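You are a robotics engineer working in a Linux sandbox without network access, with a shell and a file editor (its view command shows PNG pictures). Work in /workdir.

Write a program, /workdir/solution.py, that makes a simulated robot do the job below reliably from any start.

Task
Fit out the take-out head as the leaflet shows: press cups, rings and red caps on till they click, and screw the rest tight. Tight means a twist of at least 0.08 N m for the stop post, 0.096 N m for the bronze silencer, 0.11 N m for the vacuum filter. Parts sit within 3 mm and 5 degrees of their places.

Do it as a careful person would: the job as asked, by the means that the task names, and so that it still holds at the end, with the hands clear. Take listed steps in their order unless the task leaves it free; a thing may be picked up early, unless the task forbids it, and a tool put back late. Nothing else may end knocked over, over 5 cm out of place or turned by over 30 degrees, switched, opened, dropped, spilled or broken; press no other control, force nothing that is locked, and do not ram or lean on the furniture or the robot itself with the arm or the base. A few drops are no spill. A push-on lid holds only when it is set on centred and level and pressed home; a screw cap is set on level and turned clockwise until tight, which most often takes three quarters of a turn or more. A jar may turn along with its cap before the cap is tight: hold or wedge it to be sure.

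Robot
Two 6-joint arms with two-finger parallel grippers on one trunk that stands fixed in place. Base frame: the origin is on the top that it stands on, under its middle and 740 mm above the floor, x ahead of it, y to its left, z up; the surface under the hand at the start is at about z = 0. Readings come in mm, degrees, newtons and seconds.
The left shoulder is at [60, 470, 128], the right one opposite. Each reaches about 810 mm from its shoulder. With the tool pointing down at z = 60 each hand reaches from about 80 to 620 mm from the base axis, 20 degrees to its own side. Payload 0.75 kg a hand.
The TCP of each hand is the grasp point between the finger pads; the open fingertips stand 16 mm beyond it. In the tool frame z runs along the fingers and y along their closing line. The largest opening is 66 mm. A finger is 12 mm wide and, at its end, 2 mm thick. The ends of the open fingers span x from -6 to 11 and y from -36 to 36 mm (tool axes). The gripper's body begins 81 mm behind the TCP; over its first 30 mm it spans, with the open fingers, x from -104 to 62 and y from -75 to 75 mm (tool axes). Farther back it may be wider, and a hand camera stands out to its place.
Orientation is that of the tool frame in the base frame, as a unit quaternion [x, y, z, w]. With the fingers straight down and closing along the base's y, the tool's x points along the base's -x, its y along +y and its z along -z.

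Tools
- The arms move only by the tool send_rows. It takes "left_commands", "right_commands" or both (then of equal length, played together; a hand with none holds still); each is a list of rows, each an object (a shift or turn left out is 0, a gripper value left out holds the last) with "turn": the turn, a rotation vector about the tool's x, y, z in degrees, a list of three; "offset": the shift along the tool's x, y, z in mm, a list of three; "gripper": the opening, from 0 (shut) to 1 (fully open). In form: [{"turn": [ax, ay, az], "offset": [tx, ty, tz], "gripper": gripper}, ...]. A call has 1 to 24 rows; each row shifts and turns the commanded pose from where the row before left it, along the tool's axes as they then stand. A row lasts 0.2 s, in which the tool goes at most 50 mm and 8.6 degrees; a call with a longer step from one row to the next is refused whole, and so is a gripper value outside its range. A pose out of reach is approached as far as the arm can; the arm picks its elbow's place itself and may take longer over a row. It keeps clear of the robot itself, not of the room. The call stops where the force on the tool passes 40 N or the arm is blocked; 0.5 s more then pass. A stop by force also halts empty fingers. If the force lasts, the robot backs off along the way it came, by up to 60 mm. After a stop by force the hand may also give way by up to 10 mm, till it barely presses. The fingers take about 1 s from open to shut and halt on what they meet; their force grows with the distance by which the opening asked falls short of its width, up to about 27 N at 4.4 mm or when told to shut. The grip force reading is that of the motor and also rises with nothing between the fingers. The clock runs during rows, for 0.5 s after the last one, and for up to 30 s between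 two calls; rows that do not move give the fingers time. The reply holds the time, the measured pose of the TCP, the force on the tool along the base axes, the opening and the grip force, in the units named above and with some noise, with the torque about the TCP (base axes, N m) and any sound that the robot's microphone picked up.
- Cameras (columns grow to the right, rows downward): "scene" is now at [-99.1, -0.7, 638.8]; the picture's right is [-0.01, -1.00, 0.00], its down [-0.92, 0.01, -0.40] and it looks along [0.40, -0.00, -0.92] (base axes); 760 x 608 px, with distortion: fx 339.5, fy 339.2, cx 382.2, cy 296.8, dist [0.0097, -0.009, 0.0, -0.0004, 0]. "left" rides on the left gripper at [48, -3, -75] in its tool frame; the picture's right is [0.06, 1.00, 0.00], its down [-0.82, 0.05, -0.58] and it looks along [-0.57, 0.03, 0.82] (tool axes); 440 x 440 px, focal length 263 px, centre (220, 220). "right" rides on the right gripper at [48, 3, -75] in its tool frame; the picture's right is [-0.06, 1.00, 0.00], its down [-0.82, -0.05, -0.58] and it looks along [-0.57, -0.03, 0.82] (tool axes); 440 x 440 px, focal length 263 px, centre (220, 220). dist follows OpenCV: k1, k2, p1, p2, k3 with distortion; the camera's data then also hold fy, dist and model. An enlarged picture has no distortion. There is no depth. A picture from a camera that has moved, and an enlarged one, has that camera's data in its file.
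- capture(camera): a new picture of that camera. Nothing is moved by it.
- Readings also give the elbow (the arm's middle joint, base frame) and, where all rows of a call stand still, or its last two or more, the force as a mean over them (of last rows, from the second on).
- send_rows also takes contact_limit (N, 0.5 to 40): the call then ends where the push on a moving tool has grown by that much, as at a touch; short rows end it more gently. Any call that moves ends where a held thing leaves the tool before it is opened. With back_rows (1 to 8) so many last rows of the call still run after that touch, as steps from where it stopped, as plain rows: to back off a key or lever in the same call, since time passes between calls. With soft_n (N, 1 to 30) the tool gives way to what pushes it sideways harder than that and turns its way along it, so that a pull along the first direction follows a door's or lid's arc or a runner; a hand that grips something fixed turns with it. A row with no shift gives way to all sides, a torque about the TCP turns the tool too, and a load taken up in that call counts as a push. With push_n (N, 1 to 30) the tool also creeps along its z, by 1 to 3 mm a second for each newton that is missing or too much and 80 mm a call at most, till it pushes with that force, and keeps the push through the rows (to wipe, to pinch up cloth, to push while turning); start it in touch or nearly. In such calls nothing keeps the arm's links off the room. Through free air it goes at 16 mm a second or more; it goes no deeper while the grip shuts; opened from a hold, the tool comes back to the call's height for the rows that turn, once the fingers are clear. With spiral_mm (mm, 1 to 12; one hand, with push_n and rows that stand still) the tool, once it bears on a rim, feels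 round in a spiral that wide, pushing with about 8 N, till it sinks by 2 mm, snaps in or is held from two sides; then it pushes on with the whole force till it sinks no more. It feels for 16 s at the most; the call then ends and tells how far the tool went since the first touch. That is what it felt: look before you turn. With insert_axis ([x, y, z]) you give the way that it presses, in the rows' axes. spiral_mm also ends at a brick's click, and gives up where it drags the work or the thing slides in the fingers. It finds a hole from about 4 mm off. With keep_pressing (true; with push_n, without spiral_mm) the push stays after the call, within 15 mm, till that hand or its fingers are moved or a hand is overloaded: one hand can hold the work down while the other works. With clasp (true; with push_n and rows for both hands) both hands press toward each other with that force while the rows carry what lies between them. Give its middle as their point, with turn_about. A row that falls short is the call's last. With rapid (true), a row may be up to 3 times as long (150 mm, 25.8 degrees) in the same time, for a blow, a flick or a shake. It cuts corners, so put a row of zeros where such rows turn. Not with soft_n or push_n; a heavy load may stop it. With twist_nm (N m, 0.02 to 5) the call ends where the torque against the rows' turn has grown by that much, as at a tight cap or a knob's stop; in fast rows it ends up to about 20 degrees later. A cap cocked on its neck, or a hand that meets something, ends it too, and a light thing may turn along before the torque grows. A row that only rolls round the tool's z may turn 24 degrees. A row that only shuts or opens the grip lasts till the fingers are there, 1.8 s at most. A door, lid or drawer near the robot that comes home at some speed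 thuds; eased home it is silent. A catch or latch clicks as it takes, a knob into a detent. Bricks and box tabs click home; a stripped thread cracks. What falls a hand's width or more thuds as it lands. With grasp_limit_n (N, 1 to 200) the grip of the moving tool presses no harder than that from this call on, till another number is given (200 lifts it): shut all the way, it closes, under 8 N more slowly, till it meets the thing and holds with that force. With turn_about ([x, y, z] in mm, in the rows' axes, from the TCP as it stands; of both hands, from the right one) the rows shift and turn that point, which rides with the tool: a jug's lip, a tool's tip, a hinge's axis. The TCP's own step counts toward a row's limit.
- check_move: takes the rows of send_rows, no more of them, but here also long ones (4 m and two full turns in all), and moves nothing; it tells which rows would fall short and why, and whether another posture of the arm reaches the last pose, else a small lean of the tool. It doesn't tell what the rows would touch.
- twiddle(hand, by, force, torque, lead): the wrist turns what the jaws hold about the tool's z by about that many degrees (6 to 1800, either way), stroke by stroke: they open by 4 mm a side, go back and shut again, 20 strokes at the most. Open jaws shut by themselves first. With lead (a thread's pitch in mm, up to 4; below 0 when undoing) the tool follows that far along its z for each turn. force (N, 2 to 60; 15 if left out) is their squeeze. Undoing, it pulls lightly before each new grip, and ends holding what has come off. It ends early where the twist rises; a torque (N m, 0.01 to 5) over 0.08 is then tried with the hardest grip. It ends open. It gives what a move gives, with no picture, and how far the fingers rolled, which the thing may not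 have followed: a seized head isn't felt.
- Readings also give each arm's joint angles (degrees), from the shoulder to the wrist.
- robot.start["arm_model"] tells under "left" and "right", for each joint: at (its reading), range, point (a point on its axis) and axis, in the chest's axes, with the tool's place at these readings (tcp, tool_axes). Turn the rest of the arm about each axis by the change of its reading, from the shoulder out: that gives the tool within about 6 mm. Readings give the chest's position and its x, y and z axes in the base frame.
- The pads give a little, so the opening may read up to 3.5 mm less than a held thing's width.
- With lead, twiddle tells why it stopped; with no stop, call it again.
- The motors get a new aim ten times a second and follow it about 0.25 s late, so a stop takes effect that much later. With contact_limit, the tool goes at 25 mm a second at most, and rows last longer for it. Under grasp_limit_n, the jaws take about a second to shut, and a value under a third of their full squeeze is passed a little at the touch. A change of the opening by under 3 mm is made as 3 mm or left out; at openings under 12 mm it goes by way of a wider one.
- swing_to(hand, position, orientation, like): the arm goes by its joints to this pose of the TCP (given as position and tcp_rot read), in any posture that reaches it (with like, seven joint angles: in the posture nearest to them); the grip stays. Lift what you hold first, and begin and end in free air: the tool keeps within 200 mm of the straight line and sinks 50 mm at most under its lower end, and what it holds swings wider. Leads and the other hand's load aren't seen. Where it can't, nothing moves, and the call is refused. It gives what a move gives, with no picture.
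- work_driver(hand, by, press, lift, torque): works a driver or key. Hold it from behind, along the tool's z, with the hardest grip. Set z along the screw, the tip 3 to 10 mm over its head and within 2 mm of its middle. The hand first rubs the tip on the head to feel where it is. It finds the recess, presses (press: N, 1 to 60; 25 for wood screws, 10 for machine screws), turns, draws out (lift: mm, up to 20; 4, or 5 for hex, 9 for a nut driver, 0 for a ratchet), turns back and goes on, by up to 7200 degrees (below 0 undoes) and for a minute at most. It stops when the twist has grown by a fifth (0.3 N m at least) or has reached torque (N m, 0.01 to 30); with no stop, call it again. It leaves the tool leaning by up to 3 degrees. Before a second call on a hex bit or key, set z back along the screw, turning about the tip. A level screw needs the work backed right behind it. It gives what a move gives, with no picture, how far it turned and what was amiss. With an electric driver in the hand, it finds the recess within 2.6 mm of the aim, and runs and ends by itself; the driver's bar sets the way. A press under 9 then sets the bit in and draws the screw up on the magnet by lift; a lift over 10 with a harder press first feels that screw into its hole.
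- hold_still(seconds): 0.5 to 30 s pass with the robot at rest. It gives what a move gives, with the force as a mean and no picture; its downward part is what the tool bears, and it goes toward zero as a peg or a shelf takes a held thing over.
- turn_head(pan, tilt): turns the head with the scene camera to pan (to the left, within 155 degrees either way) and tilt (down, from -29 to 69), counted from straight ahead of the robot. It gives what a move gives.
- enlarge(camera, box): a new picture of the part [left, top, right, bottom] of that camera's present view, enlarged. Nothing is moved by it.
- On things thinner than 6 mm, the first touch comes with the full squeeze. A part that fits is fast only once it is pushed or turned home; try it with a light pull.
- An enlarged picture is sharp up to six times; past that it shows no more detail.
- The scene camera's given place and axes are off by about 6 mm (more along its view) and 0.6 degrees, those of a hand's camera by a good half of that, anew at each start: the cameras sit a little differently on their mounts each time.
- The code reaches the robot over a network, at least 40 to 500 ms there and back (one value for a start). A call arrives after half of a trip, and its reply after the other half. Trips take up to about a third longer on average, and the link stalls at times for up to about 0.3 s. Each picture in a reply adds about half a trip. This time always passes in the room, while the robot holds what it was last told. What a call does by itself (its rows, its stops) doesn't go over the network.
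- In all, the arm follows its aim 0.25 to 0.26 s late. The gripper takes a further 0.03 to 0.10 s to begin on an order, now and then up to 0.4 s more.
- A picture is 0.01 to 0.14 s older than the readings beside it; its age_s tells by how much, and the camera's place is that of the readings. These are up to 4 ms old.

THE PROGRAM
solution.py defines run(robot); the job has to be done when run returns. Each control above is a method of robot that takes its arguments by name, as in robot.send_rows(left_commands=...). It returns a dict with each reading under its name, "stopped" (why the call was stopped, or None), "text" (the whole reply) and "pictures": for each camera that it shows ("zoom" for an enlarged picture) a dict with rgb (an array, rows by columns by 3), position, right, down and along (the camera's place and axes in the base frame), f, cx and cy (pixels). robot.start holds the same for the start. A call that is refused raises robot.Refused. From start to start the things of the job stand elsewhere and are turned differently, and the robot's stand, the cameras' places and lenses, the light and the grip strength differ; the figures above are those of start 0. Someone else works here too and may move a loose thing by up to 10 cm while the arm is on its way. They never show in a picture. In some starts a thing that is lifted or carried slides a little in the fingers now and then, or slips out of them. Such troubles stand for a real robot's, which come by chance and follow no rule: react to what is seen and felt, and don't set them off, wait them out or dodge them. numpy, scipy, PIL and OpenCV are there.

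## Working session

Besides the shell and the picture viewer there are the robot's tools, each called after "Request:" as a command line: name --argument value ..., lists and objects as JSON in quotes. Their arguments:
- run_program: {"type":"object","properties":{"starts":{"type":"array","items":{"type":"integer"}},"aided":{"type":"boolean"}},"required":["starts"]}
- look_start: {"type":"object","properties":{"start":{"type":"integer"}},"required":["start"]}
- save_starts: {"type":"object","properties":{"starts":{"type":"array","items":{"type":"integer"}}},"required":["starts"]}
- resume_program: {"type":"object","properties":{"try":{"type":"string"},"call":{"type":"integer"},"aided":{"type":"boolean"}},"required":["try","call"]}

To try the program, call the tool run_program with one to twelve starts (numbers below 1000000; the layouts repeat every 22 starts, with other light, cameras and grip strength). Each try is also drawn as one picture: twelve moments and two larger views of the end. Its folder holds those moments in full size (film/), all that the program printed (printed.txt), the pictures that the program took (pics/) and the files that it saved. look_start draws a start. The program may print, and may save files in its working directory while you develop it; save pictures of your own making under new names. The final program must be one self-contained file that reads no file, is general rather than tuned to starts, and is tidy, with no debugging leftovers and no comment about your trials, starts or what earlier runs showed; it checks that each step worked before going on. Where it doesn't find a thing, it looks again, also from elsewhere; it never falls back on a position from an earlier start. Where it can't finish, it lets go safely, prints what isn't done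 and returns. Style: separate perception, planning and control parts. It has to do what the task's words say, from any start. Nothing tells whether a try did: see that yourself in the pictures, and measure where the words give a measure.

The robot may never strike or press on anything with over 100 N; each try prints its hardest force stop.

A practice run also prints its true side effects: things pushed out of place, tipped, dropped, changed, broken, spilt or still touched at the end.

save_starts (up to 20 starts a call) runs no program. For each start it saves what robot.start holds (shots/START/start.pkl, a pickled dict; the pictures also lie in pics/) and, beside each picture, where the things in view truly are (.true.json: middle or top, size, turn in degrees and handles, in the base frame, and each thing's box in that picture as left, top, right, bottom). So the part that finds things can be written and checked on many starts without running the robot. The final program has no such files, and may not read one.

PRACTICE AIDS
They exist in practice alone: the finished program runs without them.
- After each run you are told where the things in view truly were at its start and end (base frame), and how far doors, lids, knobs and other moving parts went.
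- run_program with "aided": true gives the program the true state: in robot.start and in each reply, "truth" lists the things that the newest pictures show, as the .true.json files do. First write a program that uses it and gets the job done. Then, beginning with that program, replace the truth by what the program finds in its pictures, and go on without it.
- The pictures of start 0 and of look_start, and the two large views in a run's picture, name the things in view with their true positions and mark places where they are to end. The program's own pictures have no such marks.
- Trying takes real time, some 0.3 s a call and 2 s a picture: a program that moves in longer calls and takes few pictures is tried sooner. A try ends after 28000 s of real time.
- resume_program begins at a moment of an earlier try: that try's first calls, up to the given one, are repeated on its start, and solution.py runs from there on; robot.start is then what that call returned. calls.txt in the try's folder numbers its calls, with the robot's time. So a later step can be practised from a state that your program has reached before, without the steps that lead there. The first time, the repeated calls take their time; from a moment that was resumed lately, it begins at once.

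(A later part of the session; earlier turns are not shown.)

```bash
cd /workdir; cat src/d_eyes.py
```

```text
SIDES = ('left', 'right')


def camera_frame(data):
    return frame_of(np.array([data['right'], data['down'], data['along']]).T, data['position'])


@dataclass
class View:
    """Pictures from one viewpoint; for a hand's camera, with the arm's joint readings."""
    camera: str
    pictures: list
    angles: np.ndarray = None

    def cover(self, points):
        for picture in self.pictures:
            picture.cover(points)


class Calibration:
    """Estimates the joints' offsets, the cameras' mounts and the plate's place from all fits together."""
    OFFSETS = {'left': slice(0, 6), 'right': slice(6, 12)}
    MOUNTS = {'left': slice(12, 18), 'right': slice(18, 24), 'scene': slice(24, 30)}
    PLATE = slice(30, 33)
    JITTER = spread_of(0.15, 0.15, 0.15, 0.05, 0.05, 0.05)

    def __init__(self, start):
        chest = frame_of(np.array(start['chest axes']).T, start['chest position'])
        self.chains = {side: Chain(start['arm_model'][side], chest) for side in SIDES}
        self.given = {name: camera_frame(start['pictures'][name]) for name in self.MOUNTS}
        for side in SIDES:
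            self.given[side] = inv(self.chains[side].tool) @ self.given[side]
        self.state, self.prior_state, self.pending = np.zeros(33), np.zeros(33), []
        self.spread = self.prior_spread = spread_of(
            *[2.5] * 12, *[3, 3, 3, 0.35, 0.35, 0.35] * 2, 6, 6, 10, 0.6, 0.6, 0.6, 30, 30, 15)

    def offsets(self, side):
        return self.state[self.OFFSETS[side]]

    def mount(self, name, state=None):
        return self.given[name] @ nudge((self.state if state is None else state)[self.MOUNTS[name]])

    def camera(self, view, state=None):
        state = self.state if state is None else state
        if view.camera == 'scene':
            return self.mount('scene', state)
        tool = self.chains[view.camera].forward(view.angles + state[self.OFFSETS[view.camera]])
        return tool @ self.mount(view.camera, state)

    def plate(self, state=None):
        x, y, yaw = (self.state if state is None else state)[self.PLATE]
        return frame((x, y, 0), (0, 0, yaw))

    def linearised(self, predict, pose, name):
        """The step from a pose to the predicted one, its Jacobian, and the spread that no state explains."""
        back = inv(pose)
        step = step_of(back @ predict(self.state))
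        jacobian = np.array([step_of(back @ predict(self.state + change)) - step for change in np.eye(33) / 100]).T * 100
        by_camera = jacobian[:, self.MOUNTS[name]]
        return step, jacobian, by_camera @ self.JITTER @ by_camera.T

    def expect(self, predict, name):
        """The predicted pose of a body in a camera's frame, and its spread."""
        pose = predict(self.state)
        _, jacobian, jitter = self.linearised(predict, pose, name)
        return pose, jacobian @ self.spread @ jacobian.T + 25 * jitter

    def add(self, predict, fit, name, doubt=0):
        """Takes in a fit of a body whose pose in a camera's frame is predicted from the state."""
        self.pending.append((predict, fit, name, doubt))
        for _ in range(4):
            information = inv(self.prior_spread)
            pull = information @ (self.prior_state - self.state)
            for predict, fit, name, doubt in self.pending:
                step, jacobian, jitter = self.linearised(predict, fit.pose, name)
                softening = inv(np.eye(6) + fit.information @ (jitter + doubt))
                information += jacobian.T @ softening @ fit.information @ jacobian
                pull += jacobian.T @ softening @ (fit.pull - fit.information @ step)
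            change = np.linalg.solve(information, pull)
            self.state, self.spread = self.state + change, inv(information)
            if abs(change).max() < 0.1:
                break

    def loosen(self, plate_mm, side=None):
        """Closes the fits so far, and allows that the plate has slid and an arm has changed its posture."""
        noise = np.zeros(33)
        noise[self.PLATE] = plate_mm, plate_mm, plate_mm / 2
        if side:
            noise[self.OFFSETS[side]] = 0.04
        self.spread = self.prior_spread = self.spread + spread_of(*noise)
        self.prior_state, self.pending = self.state.copy(), []

    def place_plate(self, pose):
        self.state[self.PLATE] = pose[0, 3], pose[1, 3], np.degrees(np.arctan2(pose[1, 0], pose[0, 0]))
        self.loosen(30)


class Mishap(Exception):
    """A step didn't work out."""


class Eyes:
    """Takes the pictures and keeps track of where everything is."""
    NEAR_HAND = [110, 90, 330, 310]

    def __init__(self, robot):
        self.robot, self.calibration = robot, Calibration(robot.start)
        self.gains = {camera: white_balance(data['rgb']) for camera, data in robot.start['pictures'].items()}
        self.sites, self.parts, self.leaflet = leaflet_sites(), [], None

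    @property
    def plate(self):
        return self.calibration.plate()

    def seat(self, site):
        return carry(self.plate, site.seat[:3, 3])

    def loose(self, kind):
        return [part for part in self.parts if part.kind is kind]

    def shoot(self, camera, box=None):
        reply = self.robot.enlarge(camera=camera, box=box) if box else self.robot.capture(camera=camera)
        return next(iter(reply['pictures'].values()))

    def scene_view(self):
        """The whole table, and both halves of the area within reach enlarged."""
        size, gains = self.robot.start['pictures']['scene']['rgb'].shape[1::-1], self.gains['scene']
        whole = Picture(self.shoot('scene', [0, 0, *size]), gains)
        view, to_camera = View('scene', [whole]), inv(self.calibration.mount('scene'))
        for side in (1, -1):
            corners = whole.project(carry(to_camera, box_points((-70, 470), (-50 * side, 500 * side), 0)))
            box = np.clip([corners.min(0), corners.max(0)], 0, whole.size)
            view.pictures.append(Picture(self.shoot('scene', box.astype(int).ravel().tolist()), gains))
        return view

    def hand_view(self, arm, wide=True, close=True, calibrate=False):
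        """Pictures of an arm's camera with the fingers masked."""
        shots = [self.shoot(arm.side, box) for box, wanted in ((None, wide), (self.NEAR_HAND, close)) if wanted]
        view = View(arm.side, [Picture(shot, self.gains[arm.side]) for shot in shots], arm.angles)
        if calibrate:
            self.sight_fingers(view, arm.opening)
        for hull in finger_hulls(arm.opening):
            view.cover(carry(inv(self.calibration.mount(arm.side)), hull))
        return view

    def sight_fingers(self, view, opening):
        """Corrects the camera's mount by where the fingers show."""
        def predict(state):
            return inv(self.calibration.mount(view.camera, state))

        pose, spread = self.calibration.expect(predict, view.camera)
        fit = align(view.pictures, lambda eye, spacing: finger_outline(opening, eye), pose, spread, (8, 5, 3, 2, 1, 0.6))
        if fit.support > 0.6:
            self.calibration.add(predict, fit, view.camera)

    def sight_pole(self, view):
        """Corrects the scene camera's place by where the foot of the robot's pole shows."""
        def predict(state):
            return inv(self.calibration.mount('scene', state))

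        pose, spread = self.calibration.expect(predict, 'scene')
        _, pose = best_pose(view.pictures[0], pose, silhouette_marks(POLE_FOOT, pose, 3), box_points(about(30, 2), about(30, 2), 0))
        fit = align(view.pictures, POLE_FOOT.outline, pose, spread, (4, 3, 2, 1.5))
        if fit.support > 0.55:
            self.calibration.add(predict, fit, 'scene', doubt=spread_of(1.5, 1, 15, 5, 5, 5))

    def sight_plate(self, view, lost=False):
        """Fits the plate and corrects the calibration by it. Tells whether that worked."""
        def predict(state):
            return inv(self.calibration.camera(view, state)) @ self.calibration.plate(state)

        def outline(eye, spacing):
            return plate_outline(self.sites, eye, spacing)

        pose, spread = self.calibration.expect(predict, view.camera)
        fit = None if lost else align(view.pictures, outline, pose, spread, (5, 3, 2, 1.2, 0.8))
        if lost or fit.support < 0.7:
            shifts = box_points(about(44, 4), about(44, 4), about(16, 8) if lost else 0)
            _, pose = best_pose(view.pictures[0], pose, plate_marks(self.sites, 5), shifts, box_points(0, 0, about(14, 2)))
            spread = spread + spread_of(8, 8, 0.5, 0.2, 0.2, 3)
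            fit = align(view.pictures, outline, pose, spread, (12, 8, 5, 3, 2, 1.2, 0.8))
        if fit.support < 0.55 or fit.length < 70:
            return False
        self.calibration.add(predict, fit, view.camera, spread_of(0.5, 0.5, 2, 0.3, 0.8, 0.1) * (view.camera == 'scene'))
        return True

    def find_plate(self, view):
        picture, camera = view.pictures[0], self.calibration.camera(view)
        _, rough = best_pose(picture, inv(camera), plate_marks(self.sites, 9)[:2],
                             box_points(np.arange(60, 400, 8), about(240, 8), 0), box_points(0, 0, about(90, 4)))
        _, pose = best_pose(picture, rough, plate_marks(self.sites, 5), box_points(about(12, 2), about(12, 2), 0),
                            box_points(0, 0, np.r_[about(5, 1), about(5, 1) + 180]))
        self.calibration.place_plate(camera @ pose)
        if not self.sight_plate(view):
            raise Mishap('the plate is not to be seen')

    def find_leaflet(self, view):
        camera = self.calibration.camera(view)
        score, pose = best_pose(view.pictures[0], inv(camera), leaflet_marks(),
                                box_points(np.arange(200, 520, 6), about(400, 10), 0), box_points(0, 0, about(40, 2)))
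        if score > 0.6:
            self.leaflet = camera @ pose

    def find_parts(self, view, places):
        """The loose parts that rest at any of these places, on the table or on the plate."""
        camera, plate = self.calibration.camera(view), self.plate
        to_camera = inv(camera)
        fixtures = [carry(plate, solid.hull() + place) for solid, place in plate_solids(self.sites)] + [POLE_FOOT.hull()]
        for points in fixtures:
            if carry(to_camera, points)[:, 2].min() > 10:
                view.cover(carry(to_camera, points))
        free = norm(places[:, :2], axis=1) > POLE_FOOT.radius + 5
        for chain in self.calibration.chains.values():
            free &= norm(places[:, :2] - chain.shoulder[:2], axis=1) > 95
        if self.leaflet is not None:
            x, y, _ = carry(inv(self.leaflet), places).T
            free &= (x < -3) | (abs(y) > LEAFLET_HALF + x)
        on_plate = (abs(carry(inv(plate), places)[:, :2]) < PLATE_HALF).all(1)
        places = (places + np.outer(on_plate, (0, 0, PLATE_TOP)))[free]
        kinds = {site.kind for site in self.sites if not site.filled}
        found = [part for kind in KINDS if kind in kinds for part in parts_among(view.pictures, camera, kind, places)]
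        return without_doubles(found)

    def survey(self):
        """Finds everything anew with the scene camera."""
        view = self.scene_view()
        if self.leaflet is None:
            self.sight_pole(view)
        self.find_plate(view)
        self.find_leaflet(view)
        found = self.find_parts(view, box_points(np.arange(-70, 600, 6), about(570, 6), 0))
        found.sort(key=lambda part: -part.quality - 0.1 * part.upright)
        self.parts = []
        for kind in KINDS:
            wanted = sum(site.kind is kind and not site.filled for site in self.sites)
            self.parts += [part for part in found if part.kind is kind][:wanted]

    def sight_parts(self, view, middle, span):
        """Finds the parts round this point anew, and gives them."""
        seen = self.find_parts(view, middle * (1, 1, 0) + box_points(about(span, 4), about(span, 4), 0))
        self.parts = seen + [old for old in self.parts
                             if all(norm(old.middle - new.middle) > 1.5 * new.kind.solid.radius for new in seen)]
        return seen

    def sight_around(self, view, part):
        """Finds this part and its neighbours anew, and gives it as it is now."""
        self.parts.remove(part)
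        same = [new for new in self.sight_parts(view, part.middle, 80)
                if new.kind is part.kind and norm(new.middle - part.middle) < 20]
        if not same:
            raise Mishap(f'the {part.kind.name} is not where it was')
        return min(same, key=lambda new: norm(new.middle - part.middle))

    def sight_again(self, view, part):
        """Refines where a part rests."""
        seen = fit_resting(view.pictures, self.calibration.camera(view), part.kind, part.pose)
        if seen is None:
            raise Mishap(f'the {part.kind.name} is not between the fingers')
        part.pose = seen.pose

    def sight_held(self, view, arm):
        """Measures how the part sits in the fingers, where it may have slid, and masks it. Tells whether it shows."""
        kind, mount = arm.held.kind, self.calibration.mount(arm.side)
        known = inv(mount) @ arm.held.pose

        def refined(pose):
            return align(view.pictures[-1:], kind.solid.outline, pose, spread_of(2, 0.5, 1.5, 1, 4, 0.01), (3, 2, 1, 0.6, 0.6),
                         masked=False, width=kind.squash, width_spread=0.1 if kind.squash < 1 else 1e-4)

        def moved(fit):
            return norm(step_of(inv(known) @ fit.pose) * (1, 1, 1, 0.4, 0.4, 0))

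        def merit(fit):
            return fit.match * (1 - 0.015 * moved(fit))

        nearby, far_off = (box_points(0, 0, about(4, 4)), 8), (box_points(about(5, 5), 0, np.arange(-8, 17, 4)), 16)
        for slides, most_turn in (nearby, far_off):
            fit = max((refined(inv(mount) @ frame(slide) @ arm.held.pose @ kind.solid.turned(turn))
                       for slide in slides for turn in about(most_turn, 8)), key=merit)
            fit = refined(refined(fit.pose).pose)
            if fit.support > 0.92 and moved(fit) < 2:
                break
        if fit.support < 0.6:
            return False
        arm.held.pose = mount @ fit.pose
        view.cover(carry(fit.pose, kind.solid.hull()))
        return True

    def sight_fitted(self, view, site):
        """How far a part stands above its seat."""
        self.sight_plate(view)
        seat = inv(self.calibration.camera(view)) @ self.plate @ site.seat
        fit = max((align(view.pictures, site.kind.solid.outline, seat @ frame((0, 0, gap)), spread_of(0.4, 0.4, 3, 1.5, 1.5, 0.01),
                         (4, 3, 2, 1.2, 0.8)) for gap in (0, 5, 10)), key=lambda fit: fit.match)
        if fit.support < 0.5:
            site.filled = False
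            raise Mishap(f'the {site.kind.name} is not on its pin')
        return step_of(inv(seat) @ fit.pose)[2]
```

```bash
cd /workdir; cat src/e_plan.py
```

```text
# ======================================================================================================
# Planning
# ======================================================================================================

TIP = 15.5             # how far the fingertips stand beyond the TCP
TRAVEL_HEIGHT = 135    # of the TCP; what it holds then clears everything on the plate
REACH = 540            # from the shoulder, as far as the arm works well with its fingers down
ROLL_LIMIT = 160
LEANS = (-55, 40)      # as far as the hand can lean at the table, with the camera's side down and with the motor's
SLIGHT = 22            # a part that is slanted this much in the fingers can still be put on its pin
SQUARE = 2.5           # and one that is slanted no more than this counts as straight
CORRIDOR = 250         # at this distance from its shoulder a hand can swing round freely
PARKED = np.array([230, 0, 230, 0, 0, 0.0])


# A stance gives the tool's pose round its shoulder: radius, azimuth, height, roll, sway and lean.

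def tools_at(chain, stances):
    radius, azimuth, height, roll, sway, lean = np.atleast_2d(stances).T
    tools = np.tile(np.eye(4), (len(radius), 1, 1))
    tools[:, :3, :3] = Rotation.from_euler('ZXY', np.c_[azimuth + roll, sway, lean + 180], degrees=True).as_matrix()
    tools[:, :2, 3] = chain.shoulder[:2] + radius[:, None] * np.c_[np.cos(np.radians(azimuth)), np.sin(np.radians(azimuth))]
    tools[:, 2, 3] = height
    return tools


def stance_over(chain, point, roll=0.0, lean=0.0):
    x, y = point[:2] - chain.shoulder[:2]
    return np.array([np.hypot(x, y), np.degrees(np.arctan2(y, x)), point[2], roll, 0, lean])


def stance_of(chain, tool):
    stance = stance_over(chain, tool[:3, 3])
    yaw, stance[4], stance[5] = Rotation.from_matrix(tool[:3, :3] * (-1, 1, -1)).as_euler('ZXY', degrees=True)
    stance[3] = wrapped(yaw - stance[1])
    return stance


def levelled(stance, most=SLIGHT):
    return np.r_[stance[:5], np.clip(stance[5], -most, most)]


def distance_from(chain, point):
    return norm(point[:2] - chain.shoulder[:2])


def holding(chain, place, in_hand, roll, lean):
    """The tool's frame that brings a point of the tool frame to this place."""
    tool = tools_at(chain, stance_over(chain, place, roll, lean))[0]
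    tool[:3, 3] -= tool[:3, :3] @ in_hand
    return tool


def hand_shape(opening, held=None):
    """Points on the hand, and on what it holds, in the tool frame."""
    fingers = [(2.5 + across * (5.5 + 0.3 * up), side * (opening / 2 + out), 16 - up)
               for up in (0, 6, 13, 21, 30, 45, 70) for across in (-1, 0, 1) for side in (1, -1)
               for out in (0.1 * up, 2 + min(0.47 * up, 22))]
    rail = box_points((-33, 0, 33), about(77, 11), (-78, -105))
    camera = box_points((45, 62), (-12, 12), (-72, -100))
    motor = box_points(np.linspace(-122, -50, 6), about(32, 16), (-100, -145))
    wrist = [Solid.circle(45, height, 20)[0] for height in (-150, -200, -240)]
    return np.vstack([fingers, rail, camera, motor, *wrist] + ([carry(held.pose, held.kind.solid.hull())] if held else []))


class Room:
    """What the hands have to keep clear of."""

    def __init__(self, eyes, without=None):
        self.to_plate = inv(eyes.plate)
        self.to_leaflet = None if eyes.leaflet is None else inv(eyes.leaflet)
        posts = [(0, 0, *block) for block in POLE_BLOCKS]
        for chain in eyes.calibration.chains.values():
            posts += [(*chain.shoulder[:2], 110, 20), (*chain.shoulder[:2], 76, 175)]
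        for solid, place in plate_solids([site for site in eyes.sites if site is not without]):
            posts.append((*carry(eyes.plate, place)[:2], solid.radius, place[2] + solid.height))
        for part in eyes.parts:
            if part is not without:
                hull = carry(part.pose, part.kind.solid.hull())
                posts.append((*part.middle[:2], norm((hull - part.middle)[:, :2], axis=1).max(), hull[:, 2].max()))
        self.posts = np.array(posts)

    def distance(self, points):
        """From each point to the nearest obstacle on the table; the plate's top counts as 6 mm of room."""
        along = POLE_ENDS[1] - POLE_ENDS[0]
        on_pole = POLE_ENDS[0] + np.outer(np.clip((points - POLE_ENDS[0]) @ along / (along @ along), 0, 1), along)
        local = carry(self.to_plate, points)
        distances = [norm(points - on_pole, axis=1) - POLE_RADIUS - 8,
                     np.maximum((abs(local[:, :2]) - PLATE_HALF).max(1), 3 * (local[:, 2] - PLATE_TOP) + 6)]
        if self.to_leaflet is not None:
            x, y, z = carry(self.to_leaflet, points).T
            up = unit(LEAFLET_TOP)
            distances.append(np.max([z * up[0] - x * up[2], abs(y) - LEAFLET_HALF, z - LEAFLET_TOP[2], x - LEAFLET_DEPTH], 0) - 6)
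        distances, low = np.min(distances, 0), points[:, 2] < 200
        x, y, radius, top = self.posts.T
        beside = np.hypot(points[low, :1] - x, points[low, 1:2] - y) - radius
        distances[low] = np.minimum(distances[low], np.maximum(beside, points[low, 2:] - top).min(1))
        return distances

    def clearance(self, tools, shape):
        placed = [carry(tool, shape) for tool in tools]
        return np.array([min(self.distance(points).min(), 3 * points[:, 2].min() + 6) for points in placed])

    def clearance_above(self, tool, shape):
        """The least clearance on the way straight down to this frame."""
        heights = np.linspace(0, max(TRAVEL_HEIGHT - tool[2, 3], 0), 4)
        return self.clearance([raised(tool, height) for height in heights], shape).min()


def stances_through(corners):
    """Steps from stance to stance that are short enough for a row each."""
    steps = []
    for start, end in zip(corners, corners[1:]):
        radius, azimuth, height, roll, sway, lean = end - start
        way = norm([radius, np.radians(azimuth) * max(start[0], end[0]), height])
        count = int(np.ceil(max(way / 30, norm([azimuth + roll, sway, lean]) / 7)))
        steps += [start + (end - start) * (index + 1) / count for index in range(count)]
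    return np.array(steps or corners[-1:])


def plan_route(room, chain, shape, start, goal):
    """The stances of a clear way at travelling height: direct, or drawn in toward the shoulder."""
    options = [[]]
    for radius in (min(start[0], goal[0]), 340, CORRIDOR):
        for rolls in ((start[3], goal[3]), (start[3],) * 2, (goal[3],) * 2, (0, 0)):
            first, second = levelled(start), levelled(goal)
            first[0], second[0], (first[3], second[3]) = radius, radius, rolls
            options.append([first, second])
    best, least = None, np.inf
    for corners in options:
        stances = stances_through([start, levelled(start), *corners, levelled(goal), goal])
        if len(stances) < least:
            cost = len(stances) + (np.maximum(18 - room.clearance(tools_at(chain, stances), shape), 0) ** 2).sum() / 10
            if cost < least:
                best, least = stances, cost
    return best


@dataclass
class Approach:
    """A way for a hand to come straight down on something."""
    chain: Chain
    tool: np.ndarray
    roll: float
    clearance: float
    cost: float
    lean: float = 0.0
    place: np.ndarray = None


def approach(room, chain, shape, tool, roll, effort=0.0, **details):
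    """Rates a way down. A hand that leans far does so best to its side."""
    clearance = room.clearance_above(tool, shape)
    handy = 90 if tool[2, 2] > -np.cos(np.radians(SLIGHT + 2)) else 0
    return Approach(chain, tool, roll, clearance, effort + abs(abs(roll) - handy) / 40 - min(clearance, 12), **details)


def cheapest_first(approaches):
    return sorted(approaches, key=lambda way: way.cost)


def wide_opening(kind):
    return 2 * kind.solid.radius + 14


def pivot_of(held):
    """By how much a held part is turned about the closing line of the fingers."""
    return np.degrees(np.arctan2(held.pose[0, 2], -held.pose[2, 2]))


def held_by(tool, part):
    """The part in the frame of a tool that has closed on it."""
    held = Part(part.kind, inv(tool) @ part.pose)
    return Part(part.kind, frame(held.pose[:3, 3] * (1, 0, 1), (0, 180 - pivot_of(held), 0)))


def roll_across(chain, part, near):
    """The roll nearest to the given one at which the fingers close across a lying part."""
    along = np.degrees(np.arctan2(part.pose[1, 2], part.pose[0, 2])) - stance_over(chain, part.middle)[1]
    return near + wrapped(2 * (along - near)) / 2


def grasp_of(chain, part, roll, lean):
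    kind = part.kind
    if part.upright and abs(lean) <= SLIGHT:
        return holding(chain, part.pose[:3, 3] + (0, 0, kind.hold), (0 if kind.twist else 1, 0, TIP), roll, lean)
    in_hand = (3.5, 0, TIP - np.clip(kind.solid.radius - 5, 3, 10))
    return holding(chain, part.middle, in_hand, roll_across(chain, part, roll) if part.lying else roll, lean)


def resting_tilt(pivot):
    """The tilt nearest to upright with which a held part can be put down, if need be falling the last few degrees."""
    return next(tilt for tilt in (0, 90, -90, 180) if LEANS[0] - 10 <= wrapped(pivot + tilt) <= LEANS[1] + 10)


def lean_for(pivot, tilt):
    """The lean that gives a held part this tilt, and the degrees that are missing."""
    wanted = wrapped(pivot + tilt)
    lean = np.clip(wanted, *LEANS)
    return lean, abs(wanted - lean)


def effort_of(held):
    """What it takes to get a part that is held like this onto its pin."""
    pivot = pivot_of(held)
    if abs(pivot) <= SLIGHT:
        return abs(pivot) / 3
    tilt = resting_tilt(pivot)
    return 16 + 8 * abs(tilt) / 90 + lean_for(pivot, tilt)[1] / 4


def plan_grasps(room, chain, part, leans=(0, -10, 10, -20, 20, -30, 30, -40, 40, -50)):
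    rolls = [roll_across(chain, part, near) for near in (-90, 90)] if part.lying else about(ROLL_LIMIT - 10, 15)
    shape, ways = hand_shape(wide_opening(part.kind)), []
    for lean in leans:
        for roll in rolls:
            tool = grasp_of(chain, part, roll, lean)
            if abs(roll) < ROLL_LIMIT:
                ways.append(approach(room, chain, shape, tool, roll, effort_of(held_by(tool, part)) + abs(lean) / 25, lean=lean))
    return cheapest_first(ways)


def plan_picks(room, chains, part, seat):
    """Grasps by either arm; one that reaches the seat as well saves passing the part over."""
    ways = []
    for chain in chains:
        distance = distance_from(chain, part.middle)
        for way in plan_grasps(room, chain, part) if distance < REACH + 130 else ():
            way.cost += distance / 200 + max(distance - REACH, 0) / 2 + 10 * (distance_from(chain, seat) > REACH)
            ways.append(way)
    return cheapest_first(ways)


def resting_at(chain, kind, place, roll, tilt):
    """The part that rests on this place with this tilt toward the way that the roll gives."""
    height = kind.solid.radius if abs(tilt) == 90 else kind.solid.height / 2
    foot = place + (0, 0, height - kind.solid.height / 2)
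    return Part(kind, frame(foot, (0, 0, stance_over(chain, place)[1] + roll)) @ kind.solid.turned(tilt))


def depositing(chain, held, place, roll, tilt):
    """The tool's frame that brings the held part to rest on this place."""
    lean, missing = lean_for(pivot_of(held), tilt)
    middle = resting_at(chain, held.kind, place, roll, tilt).middle
    return holding(chain, middle + (0, 0, held.kind.solid.radius * np.sin(np.radians(missing))), held.middle, roll, lean)


def free_places(room, plate, chains, kind, roomy):
    """A dozen places, each with a cost, that are free and within good reach of these arms."""
    places = box_points(np.arange(60, 450, 12), about(430, 12), 0)
    if not roomy:
        places = np.vstack([places, carry(plate, box_points(about(40, 4), about(124, 4), PLATE_TOP))])
    space = np.minimum(room.distance(places + (0, 0, 8)) - kind.solid.radius + 6 * (places[:, 2] > 0),
                       room.distance(places * (1, 1, 0) + (0, 0, 170)) - 70)
    reaches = np.array([norm(places[:, :2] - chain.shoulder[:2], axis=1) for chain in chains])
    strain = np.maximum(reaches - (420 if roomy else REACH - 30), 250 - reaches).max(0)
    costs = np.maximum(strain, 0) / 3 + 8 * (places[:, 2] > 0) - (np.minimum(space, 100) / 3 if roomy else np.minimum(space, 20))
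    found = []
    for _ in range(12):
        index = costs.argmin()
        found.append((places[index], costs[index]))
        costs[norm(places - places[index], axis=1) < 25] = np.inf
    return found


def plan_deposits(room, plate, chain, held, taker):
    """Ways to put a held part down, as upright as can be, where the taker's arm gets a good grasp of it."""
    kind, pivot = held.kind, pivot_of(held)
    tilt, shape, ways = resting_tilt(pivot), hand_shape(wide_opening(kind)), []
    for place, cost in free_places(room, plate, (chain, taker), kind, abs(pivot) > SLIGHT):
        here = [approach(room, chain, shape, depositing(chain, held, place, roll, tilt), roll, cost / 2, place=place)
                for roll in ((-90, 90) if tilt else about(ROLL_LIMIT - 10, 15))]
        for way in cheapest_first(here)[:3]:
            part = resting_at(chain, kind, place, way.roll, tilt)
            way.cost += plan_grasps(room, taker, part, (-50, 40) if tilt else (0,))[0].cost
            ways.append(way)
    return cheapest_first(ways)


def is_centred(held):
    """Whether the part's axis is the one that the hand rolls about."""
    return abs(pivot_of(held)) <= SQUARE and abs(held.pose[0, 3]) < 1.6


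def seating(chain, held, seat, roll):
    """The tool's frame that stands the held part upright in this seat."""
    return holding(chain, seat, held.pose[:3, 3], roll, pivot_of(held) if abs(pivot_of(held)) > SQUARE else 0)


def plan_seatings(room, chain, kind, tool_for):
    shape = hand_shape(wide_opening(kind))
    return cheapest_first(approach(room, chain, shape, tool_for(roll), roll) for roll in about(ROLL_LIMIT - 10, 15))


def plan_stroke(room, chain, kind, seat):
    """The rolls between which the hand can turn freely on a screwed part, the higher first."""
    rolls = about(ROLL_LIMIT - 10, 10)
    tools = [grasp_of(chain, Part(kind, frame(seat)), roll, 0) for roll in rolls]
    shape = hand_shape(wide_opening(kind))
    clearances = np.minimum([room.clearance_above(tool, shape[shape[:, 2] < -60]) - 12 for tool in tools],
                            room.clearance(tools, shape))
    spans = [(high, low) for high in range(len(rolls)) for low in range(high - 5)]
    high, low = max(spans, key=lambda span: 4 * min(clearances[span[1]:span[0] + 1].min(), 5) + span[0] - span[1])
    return rolls[high], rolls[low]


def plan_looks(room, chain, plate):
    """Stances that show the plate from different sides, to calibrate the arm by."""
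    near_half = carry(plate, (0, 50 * np.sign(carry(inv(plate), chain.shoulder)[1]), 0))
    radius, azimuth = stance_over(chain, near_half)[:2]
    looks = []
    for back, height, wanted, lean in ((10, 215, 0, 0), (0, 150, 70, 0), (0, 150, -70, 0), (150, 150, 0, -25)):
        options = [np.array([min(radius, 480) - back, azimuth, height, roll, 0, lean]) for roll in about(90, 15)]
        clearances = room.clearance(tools_at(chain, options), hand_shape(66))
        looks.append(options[np.argmax(np.minimum(clearances, 35) - abs(about(90, 15) - wanted) / 15)])
    return looks


def plan_sweep(room, chain):
    """Stances from which a hand's camera shows the table within the arm's reach, piece by piece."""
    inward = -np.sign(chain.shoulder[1])
    stances = [np.array([radius, inward * azimuth, 210, 0, 0, 0.0])
               for radius, azimuths in ((420, range(10, 111, 25)), (230, range(110, -11, -40))) for azimuth in azimuths]
    return [stance for stance in stances if room.clearance(tools_at(chain, stance), hand_shape(66))[0] > 25]
```

```bash
cd /workdir; cat src/f_arm.py; cat dev/dbg.py; cat dev/faults.py
```

```text
# ======================================================================================================
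# Control
# ======================================================================================================

class Arm:
    """Moves one arm. Its joints are soft and stick, so their aims lead the wanted angles by a modelled lag."""
    FULL_OPENING = 66
    EASING = (1.15, 1, 0.7, 0.45, 0.25, 0.12, 0.04, 0)
    RUN_UP = np.array([0.4, -0.6, 0, 0.8, 0.5, 1.0])                    # so that each joint arrives from one side
    SOFTNESS = np.degrees([0, 1 / 125, 0.7 / 190, 0, 0, 0])             # of the joints that push, for each N m
    SLACK = np.array([0, 0.7, 0.35, 0, 0, 0])                           # by this the push goes before the arm rises

    def __init__(self, robot, side, calibration):
        self.robot, self.side, self.calibration, self.chain = robot, side, calibration, calibration.chains[side]
        self.held, self.shut, self.clicked = None, False, False
        self.note(robot.start)
        self.aim, self.headings = self.angles.copy(), np.ones(6)
        self.drift, self.resting_lag = np.zeros(6), np.zeros(6)

    def note(self, reply):
        tool = frame_of(Rotation.from_quat(reply[self.side + '_tcp_rot']).as_matrix(), reply[self.side + '_position'])
        self.angles = self.chain.inverse(tool, np.array(reply[self.side + '_joint angles'])[Chain.JOINTS])
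        self.opening, self.twist = reply[self.side + '_grip_width'], reply[self.side + '_ft_torque'][2]
        self.text, self.stopped = reply['text'], reply['stopped']
        self.clicked |= any(line.startswith('heard') and ('snap' in line or 'click' in line) for line in self.text.split('\n'))

    @property
    def tool(self):
        return self.chain.forward(self.angles + self.calibration.offsets(self.side))

    @property
    def stance(self):
        return stance_of(self.chain, self.tool)

    @property
    def shape(self):
        return hand_shape(self.opening, self.held)

    @property
    def holds(self):
        return self.held is not None and self.opening > 0.8 * self.held.kind.solid.radius

    def height_over(self, goal):
        return self.tool[2, 3] - goal[2, 3]

    def path_through(self, tools):
        """The joint readings at which the tool truly has these frames."""
        offsets, path = self.calibration.offsets(self.side), [self.angles]
        for tool in tools:
            path.append(self.chain.inverse(tool, path[-1] + offsets) - offsets)
        return path[1:]

    def lag(self, angles, headings):
        """By how much the joints come to rest off their aims after moving these ways."""
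        radius = distance_from(self.chain, self.chain.forward(angles)[:3, 3])
        return self.drift + np.where(
            headings > 0, [-0.1, -0.41 + 0.0012 * radius, -0.1, -0.24, -0.3, -0.2],
            [0.06, min(2.3, 0.12 + 0.0048 * radius), 0.87 + 0.0017 * max(0, radius - 400), 0.22, 0.28, 0.07])

    def rows_to(self, aims, longest=45, sharpest=8):
        rows, start = [], self.chain.forward(self.aim)
        for end in map(self.chain.forward, aims):
            whole = step_of(inv(start) @ end)
            count = max(1, int(np.ceil(max(norm(whole[:3]) / longest, norm(whole[3:]) / sharpest))))
            poses = [between(start, end, index / count) for index in range(count + 1)]
            steps = [step_of(inv(before) @ after) for before, after in zip(poses, poses[1:])]
            rows += [{'offset': step[:3].tolist(), 'turn': step[3:].tolist()} for step in steps]
            start = end
        return rows

    def send(self, rows, aim, may_stop=False, **options):
        """Plays rows that lead to this aim."""
        for first in range(0, len(rows), 24):
            self.note(self.robot.send_rows(**{self.side + '_commands': rows[first:first + 24]}, **options))
            if self.stopped or 'out of reach' in self.text:
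                self.aim, self.drift = self.angles.copy(), np.zeros(6)
                if may_stop:
                    return
                reason = self.stopped or 'out of reach'
                if not self.stopped:
                    self.back_off()
                raise Mishap(f'the {self.side} arm was stopped: {reason}')
        self.aim = aim

    def back_off(self):
        """Draws the hand back along its fingers, and makes its aim the pose where it then is."""
        reply = self.robot.send_rows(**{self.side + '_commands': [{'offset': [0, 0, -10]}] * 5})
        self.note(reply)
        self.aim = self.angles.copy()
        self.robot.swing_to(hand=self.side, position=reply[self.side + '_position'],
                            orientation=reply[self.side + '_tcp_rot'], like=reply[self.side + '_joint angles'])

    def can_descend(self, tool, margin):
        """Whether the arm can come straight down to this frame, and stray by the margin on the way."""
        stance = stance_of(self.chain, tool)
        high = np.r_[stance[:2], max(stance[2], TRAVEL_HEIGHT), stance[3:]]
        inward = [np.r_[CORRIDOR, azimuth, 200, 0, 0, 0] for azimuth in (self.stance[1], stance[1])]
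        strays = [frame((margin * x, margin * y, z)) @ tool for z in (35, 0) for x, y in ((1, 0), (0, 1), (-1, 0), (0, -1))]
        tools = [*tools_at(self.chain, [*inward, levelled(high, 0), high]), *strays]
        path, offsets = np.array(self.path_through(tools)), self.calibration.offsets(self.side)
        if (any(norm((self.chain.forward(angles + offsets) - goal)[:3, 3]) > 1 for angles, goal in zip(path, tools))
                or (path < self.chain.limits[:, 0] + 1).any() or (path > self.chain.limits[:, 1] - 1).any()
                or abs(path[:, 3]).max() > 100 or path[:, 4].min() < 8):
            return False
        rising = [angles - self.lag(angles, -np.ones(6)) for angles in path[-4:]]
        rows = self.rows_to([*path, *rising], longest=900, sharpest=60)
        return 'fall short' not in self.robot.check_move(**{self.side + '_commands': rows[:24]})['text']

    def follow(self, path):
        aims, before = [], self.angles
        for angles in path:
            headings = np.where(abs(angles - before) > 0.02, np.sign(angles - before), self.headings)
            if not aims and (headings != self.headings)[1:3].any():
                aims.append(self.aim + 0.85 * (self.lag(before, self.headings) - self.lag(before, headings)))
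            aims.append(angles - self.lag(angles, headings))
            self.headings, before = headings, angles
        self.send(self.rows_to(aims), aims[-1])

    def glide(self, stances):
        self.follow(self.path_through(tools_at(self.chain, stances)))

    def shift_to(self, goal, step):
        start = self.tool
        count = max(1, int(np.ceil(norm(goal[:3, 3] - start[:3, 3]) / step)))
        self.follow(self.path_through([between(start, goal, (index + 1) / count) for index in range(count)]))

    def rise_to(self, height):
        """Goes straight up, slowly at first."""
        start = self.tool
        way = height - start[2, 3]
        if way > 3:
            heights = [share for share in (3, 6, 10, 15, 22, 32, 45, 65, 90) if share < way - 2] + [way]
            self.follow(self.path_through([raised(start, share) for share in heights]))

    def settle(self, goal, tolerance, rise=20, tries=6):
        """Comes down on the goal again and again, learning the aims' drift, till it arrives closely enough."""
        end, high = self.path_through([goal, raised(goal, rise)])
        drifts = []
        for _ in range(tries):
            if self.height_over(goal) < rise - 5:
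                self.shift_to(raised(goal, 0.6 * rise), 4)
            self.follow([end + (high - end + self.RUN_UP) * share for share in self.EASING])
            drifts.append(self.drift + self.angles - self.aim - self.lag(end, self.headings))
            self.drift = np.mean(drifts[-2:], 0)
            miss = self.tool[:3, 3] - goal[:3, 3]
            if norm(miss[:2]) < tolerance and abs(miss[2]) < 1 + tolerance:
                break
        self.resting_lag = self.angles - self.aim
        if norm(miss) > 3 + tolerance:
            raise Mishap(f'the {self.side} arm does not get to its goal')

    def bear(self, goal, sink=0.0, force=0.0):
        """After settling, goes on down over the goal by a step from where the tool is, and pushes with a force."""
        angles, = self.path_through([raised(goal, self.height_over(goal) - sink)])
        torques = -np.degrees(self.chain.solve(angles)[1][2]) / 1000 * force
        aim = angles - self.resting_lag + self.SOFTNESS * torques
        self.send(self.rows_to([aim], 10), aim, may_stop=True)

    def ease(self):
        """Takes the push off and leaves the tool where it is."""
        aim = self.angles - self.resting_lag - self.SLACK
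        self.send(self.rows_to([aim], 10), aim, may_stop=True)

    def roll(self, angle, **options):
        """Turns clockwise as seen from above, by the last joint alone."""
        count = int(np.ceil(abs(angle) / 20))
        sense = -np.sign(self.chain.solve(self.angles)[1][5, 5])
        self.headings[5] = sense * np.sign(angle)
        self.send([{'turn': [0, 0, float(angle / count)]}] * count, self.aim + np.eye(6)[5] * sense * angle,
                  may_stop=True, **options)

    def grip(self, opening):
        self.shut = opening == 0
        self.send([{'gripper': float(min(opening / self.FULL_OPENING, 1))}], self.aim, may_stop=True)


import pickle, time, functools, traceback
np.set_printoptions(precision=2, suppress=True, linewidth=250)
LOG = []; TRACE = []; STATE = {}
def tr(*a): TRACE.append(' '.join(str(x) for x in a))
class Recorder:
    def __init__(s, robot): s._r = robot; s.start = robot.start; s.Refused = robot.Refused; LOG.append(('start', {}, robot.start))
    def __getattr__(s, name):
        def call(**kw):
            r = getattr(s._r, name)(**kw); LOG.append((name, kw, dict(r, pictures={c: dict(p, rgb=None) for c, p in (r.get('pictures') or {}).items()})))
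            if name == 'send_rows':
                t = [l for l in r['text'].split('\n') if not l.startswith(('left_', 'right_', 'left joints', 'right joints', 'chest', 'head ', 't:', 'stops so', 'truth'))]
                if t: tr('      >> #%d' % (len(LOG) - 1), [x[:150] for x in t])
            if 'truth' in r: STATE['truth'] = r['truth']
            return r
        return call
def wrap(cls, name, before=None, after=None):
    f = getattr(cls, name) if cls else globals()[name]
    @functools.wraps(f)
    def g(*a, **k):
        if before: tr('#%d' % len(LOG), name, before(*a, **k))
        r = f(*a, **k)
        if after: tr('   #%d' % (len(LOG) - 1), name, after(r, *a, **k))
        return r
    setattr(cls, name, g) if cls else globals().__setitem__(name, g)
FITS = []
_align = align
def align(pictures, outline, pose, *a, **k):
    f = _align(pictures, outline, pose, *a, **k); FITS.append((len(LOG) - 1, pictures, outline, pose, f)); del FITS[:-STATE.get('keep', 3)]; return f
def lastfit():
    _, _, _, p, f = FITS[-1]; return 'sup %.2f len %.0f m %.0f w %.2f step %s' % (f.support, f.length, f.match, f.width, step_of(inv(p) @ f.pose))
def pp(p): return '%s%s q%.2f %s' % (p.kind.name.split()[1], '' if p.upright else '(LY %.1f)' % p.pose[2, 2], p.quality, p.middle.round(1))
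wrap(Job, 'fit', before=lambda j, s: '=========== %s %s t=%.0f' % (s.kind.name, (s.x, s.y), [e[2]['t'] for e in LOG if 't' in e[2]][-1]))
wrap(Job, 'pick', before=lambda j, p, s: pp(p), after=lambda a, j, p, s: '%s w %.1f held %s pivot %.0f' % (a.side, a.opening, a.held.pose[:3, 3], pivot_of(a.held)))
wrap(Job, 'set_down', before=lambda j, a, t: '%s for %s' % (a.side, t.side), after=lambda r, *a: pp(r))
wrap(Job, 'reachable', after=lambda r, j, o: '%s roll %.0f lean %.0f place %s clr %.1f cost %.1f rank %d' % (r[0].side, r[1].roll, r[1].lean, r[1].place, r[1].clearance, r[1].cost, [x is r[1] for x in o].index(True)))
for _n in ('press_again', 'screw_again', 'search'): wrap(Job, _n, before=lambda *a: '')
wrap(None, 'plan_stroke', after=lambda r, *a: r)
wrap(None, 'plan_route', after=lambda r, room, ch, sh, s, g: 'n %d clr %.0f to %s' % (len(r), room.clearance(tools_at(ch, r), sh).min(), g.round()))
wrap(Eyes, 'survey', after=lambda r, e: 'plate %s leaflet %s\n      %s' % (e.calibration.state[30:], None if e.leaflet is None else step_of(e.leaflet)[[0, 1, 5]], '\n      '.join(map(pp, e.parts))))
wrap(Eyes, 'sight_plate', after=lambda r, e, v, *a, **k: '%s %s %s plate %s %s' % (v.camera, r, lastfit(), e.calibration.state[30:], e.calibration.offsets(v.camera) if v.camera != 'scene' else ''))
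wrap(Eyes, 'sight_fingers', after=lambda r, e, v, *a: lastfit())
wrap(Eyes, 'sight_around', after=lambda r, e, v, p: '%s moved %s n=%d' % (pp(r), r.middle - p.middle, len(e.parts)))
wrap(Eyes, 'sight_again', after=lambda r, e, v, p: pp(p) + ' ' + lastfit())
wrap(Eyes, 'sight_held', after=lambda r, e, v, a: '%s foot %s pivot %.1f %s' % (r, a.held.pose[:3, 3], pivot_of(a.held), lastfit()))
wrap(Eyes, 'sight_fitted', after=lambda r, e, v, s: 'gap %.2f %s' % (r, lastfit()))
wrap(Arm, 'settle', after=lambda r, a, g, *b, **k: 'miss %s drift %s' % (a.tool[:3, 3] - g[:3, 3], a.drift))
wrap(Arm, 'bear', after=lambda r, a, g, **k: '%s %s F %s w %.1f' % ({n: round(float(v), 1) for n, v in k.items()}, a.tool[:3, 3] - g[:3, 3], LOG[-1][2][a.side + '_force'], a.opening))
wrap(Arm, 'roll', after=lambda r, a, g, **k: '%.0f roll %.0f tz %.2f z %.1f w %.1f' % (g, a.stance[3], a.twist, a.tool[2, 3], a.opening))
_print = print
def print(*a): tr('PRINT', *a); _print(*a)
_run = run
def run(robot):
    t = time.process_time()
    try: _run(Recorder(robot))
    except Exception:
        tr(traceback.format_exc()); raise
    finally:
        _print('cpu %.0f s' % (time.process_time() - t))
        if not STATE.get('replay'):
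            open('trace.txt', 'w').write('\n'.join(TRACE) + '\n'); pickle.dump(LOG, open('log.pkl', 'wb'))
wrap(Eyes, 'sight_pole', after=lambda r, e, v: lastfit())

FAULT = {}
def inject(robot, plan):
    rng = np.random.default_rng(int(abs(sum(robot.start['left_position']) * 10 + robot.start['right_position'][0] * 1000)))
    todo = plan(rng); tr('FAULTS', todo)
    fit0, glide0, line0, press0, survey0 = Job.fit, Arm.glide, Job.line_up, Job.press, Eyes.survey
    def fit(j, site):
        FAULT['now'] = todo.pop(j.eyes.sites.index(site), None)
        if FAULT['now'] == 'hide':
            FAULT['hidden'] = site.kind; j.eyes.parts = [p for p in j.eyes.parts if p.kind is not site.kind]; tr('FAULT hide')
        try: fit0(j, site)
        finally: FAULT['hidden'] = None
    def survey(e):
        survey0(e); e.parts = [p for p in e.parts if p.kind is not FAULT.get('hidden')]
    def glide(a, stances):
        if FAULT.get('now') == 'drop' and a.held and len(stances) > 2:
            FAULT['now'] = None; k = rng.integers(1, len(stances)); glide0(a, stances[:k]); tr('FAULT drop at', a.tool[:3, 3])
            a.grip(a.opening + 14); a.grip(0); stances = stances[k:]
        glide0(a, stances)
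    def line_up(j, a, site, roll):
        g = line0(j, a, site, roll)
        if FAULT.get('now') == 'miss':
            FAULT['now'] = None; t = rng.uniform(0, 6.3); d = np.r_[np.cos(t), np.sin(t), 0] * rng.uniform(2.5, 4.5); tr('FAULT miss', d)
            h = a.height_over(g); g = frame(d) @ g; a.settle(raised(g, h), .6)
        return g
    def press(j, a, goal, jam=np.inf):
        if FAULT.get('now') == 'weak':
            FAULT['now'] = None; tr('FAULT weak'); j.lower(a, goal, 2.5); return True
        return press0(j, a, goal, jam)
    Job.fit, Arm.glide, Job.line_up, Job.press, Eyes.survey = fit, glide, line_up, press, survey
def plan_a(rng):
    t = {}
    for idx in ([0, 1, 2, 3], [4, 5, 6, 7], [8, 9]):
        a, b = rng.permutation(idx)[:2]; t[int(a)] = 'drop'; t[int(b)] = str(rng.choice(['miss', 'weak']))
    s = rng.permutation([10, 11, 12, 13]); t[int(s[0])] = t[int(s[1])] = 'drop'; t[int(s[2])] = 'miss'; t[int(s[3])] = str(rng.choice(['hide', 'none']))
    return t
def _run(robot):
    inject(robot, plan_a); j = Job(robot); j.persist(j.prepare)
    for site in j.eyes.sites:
        try: j.persist(j.fit, site)
        except Mishap as e:
            print('GAVE UP', site.kind.name)
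            try: j.stand_down()
            except Mishap as e: print('no stand down', e)
    j.stand_down(); print('not done', [s.kind.name for s in j.eyes.sites if not s.done])
```

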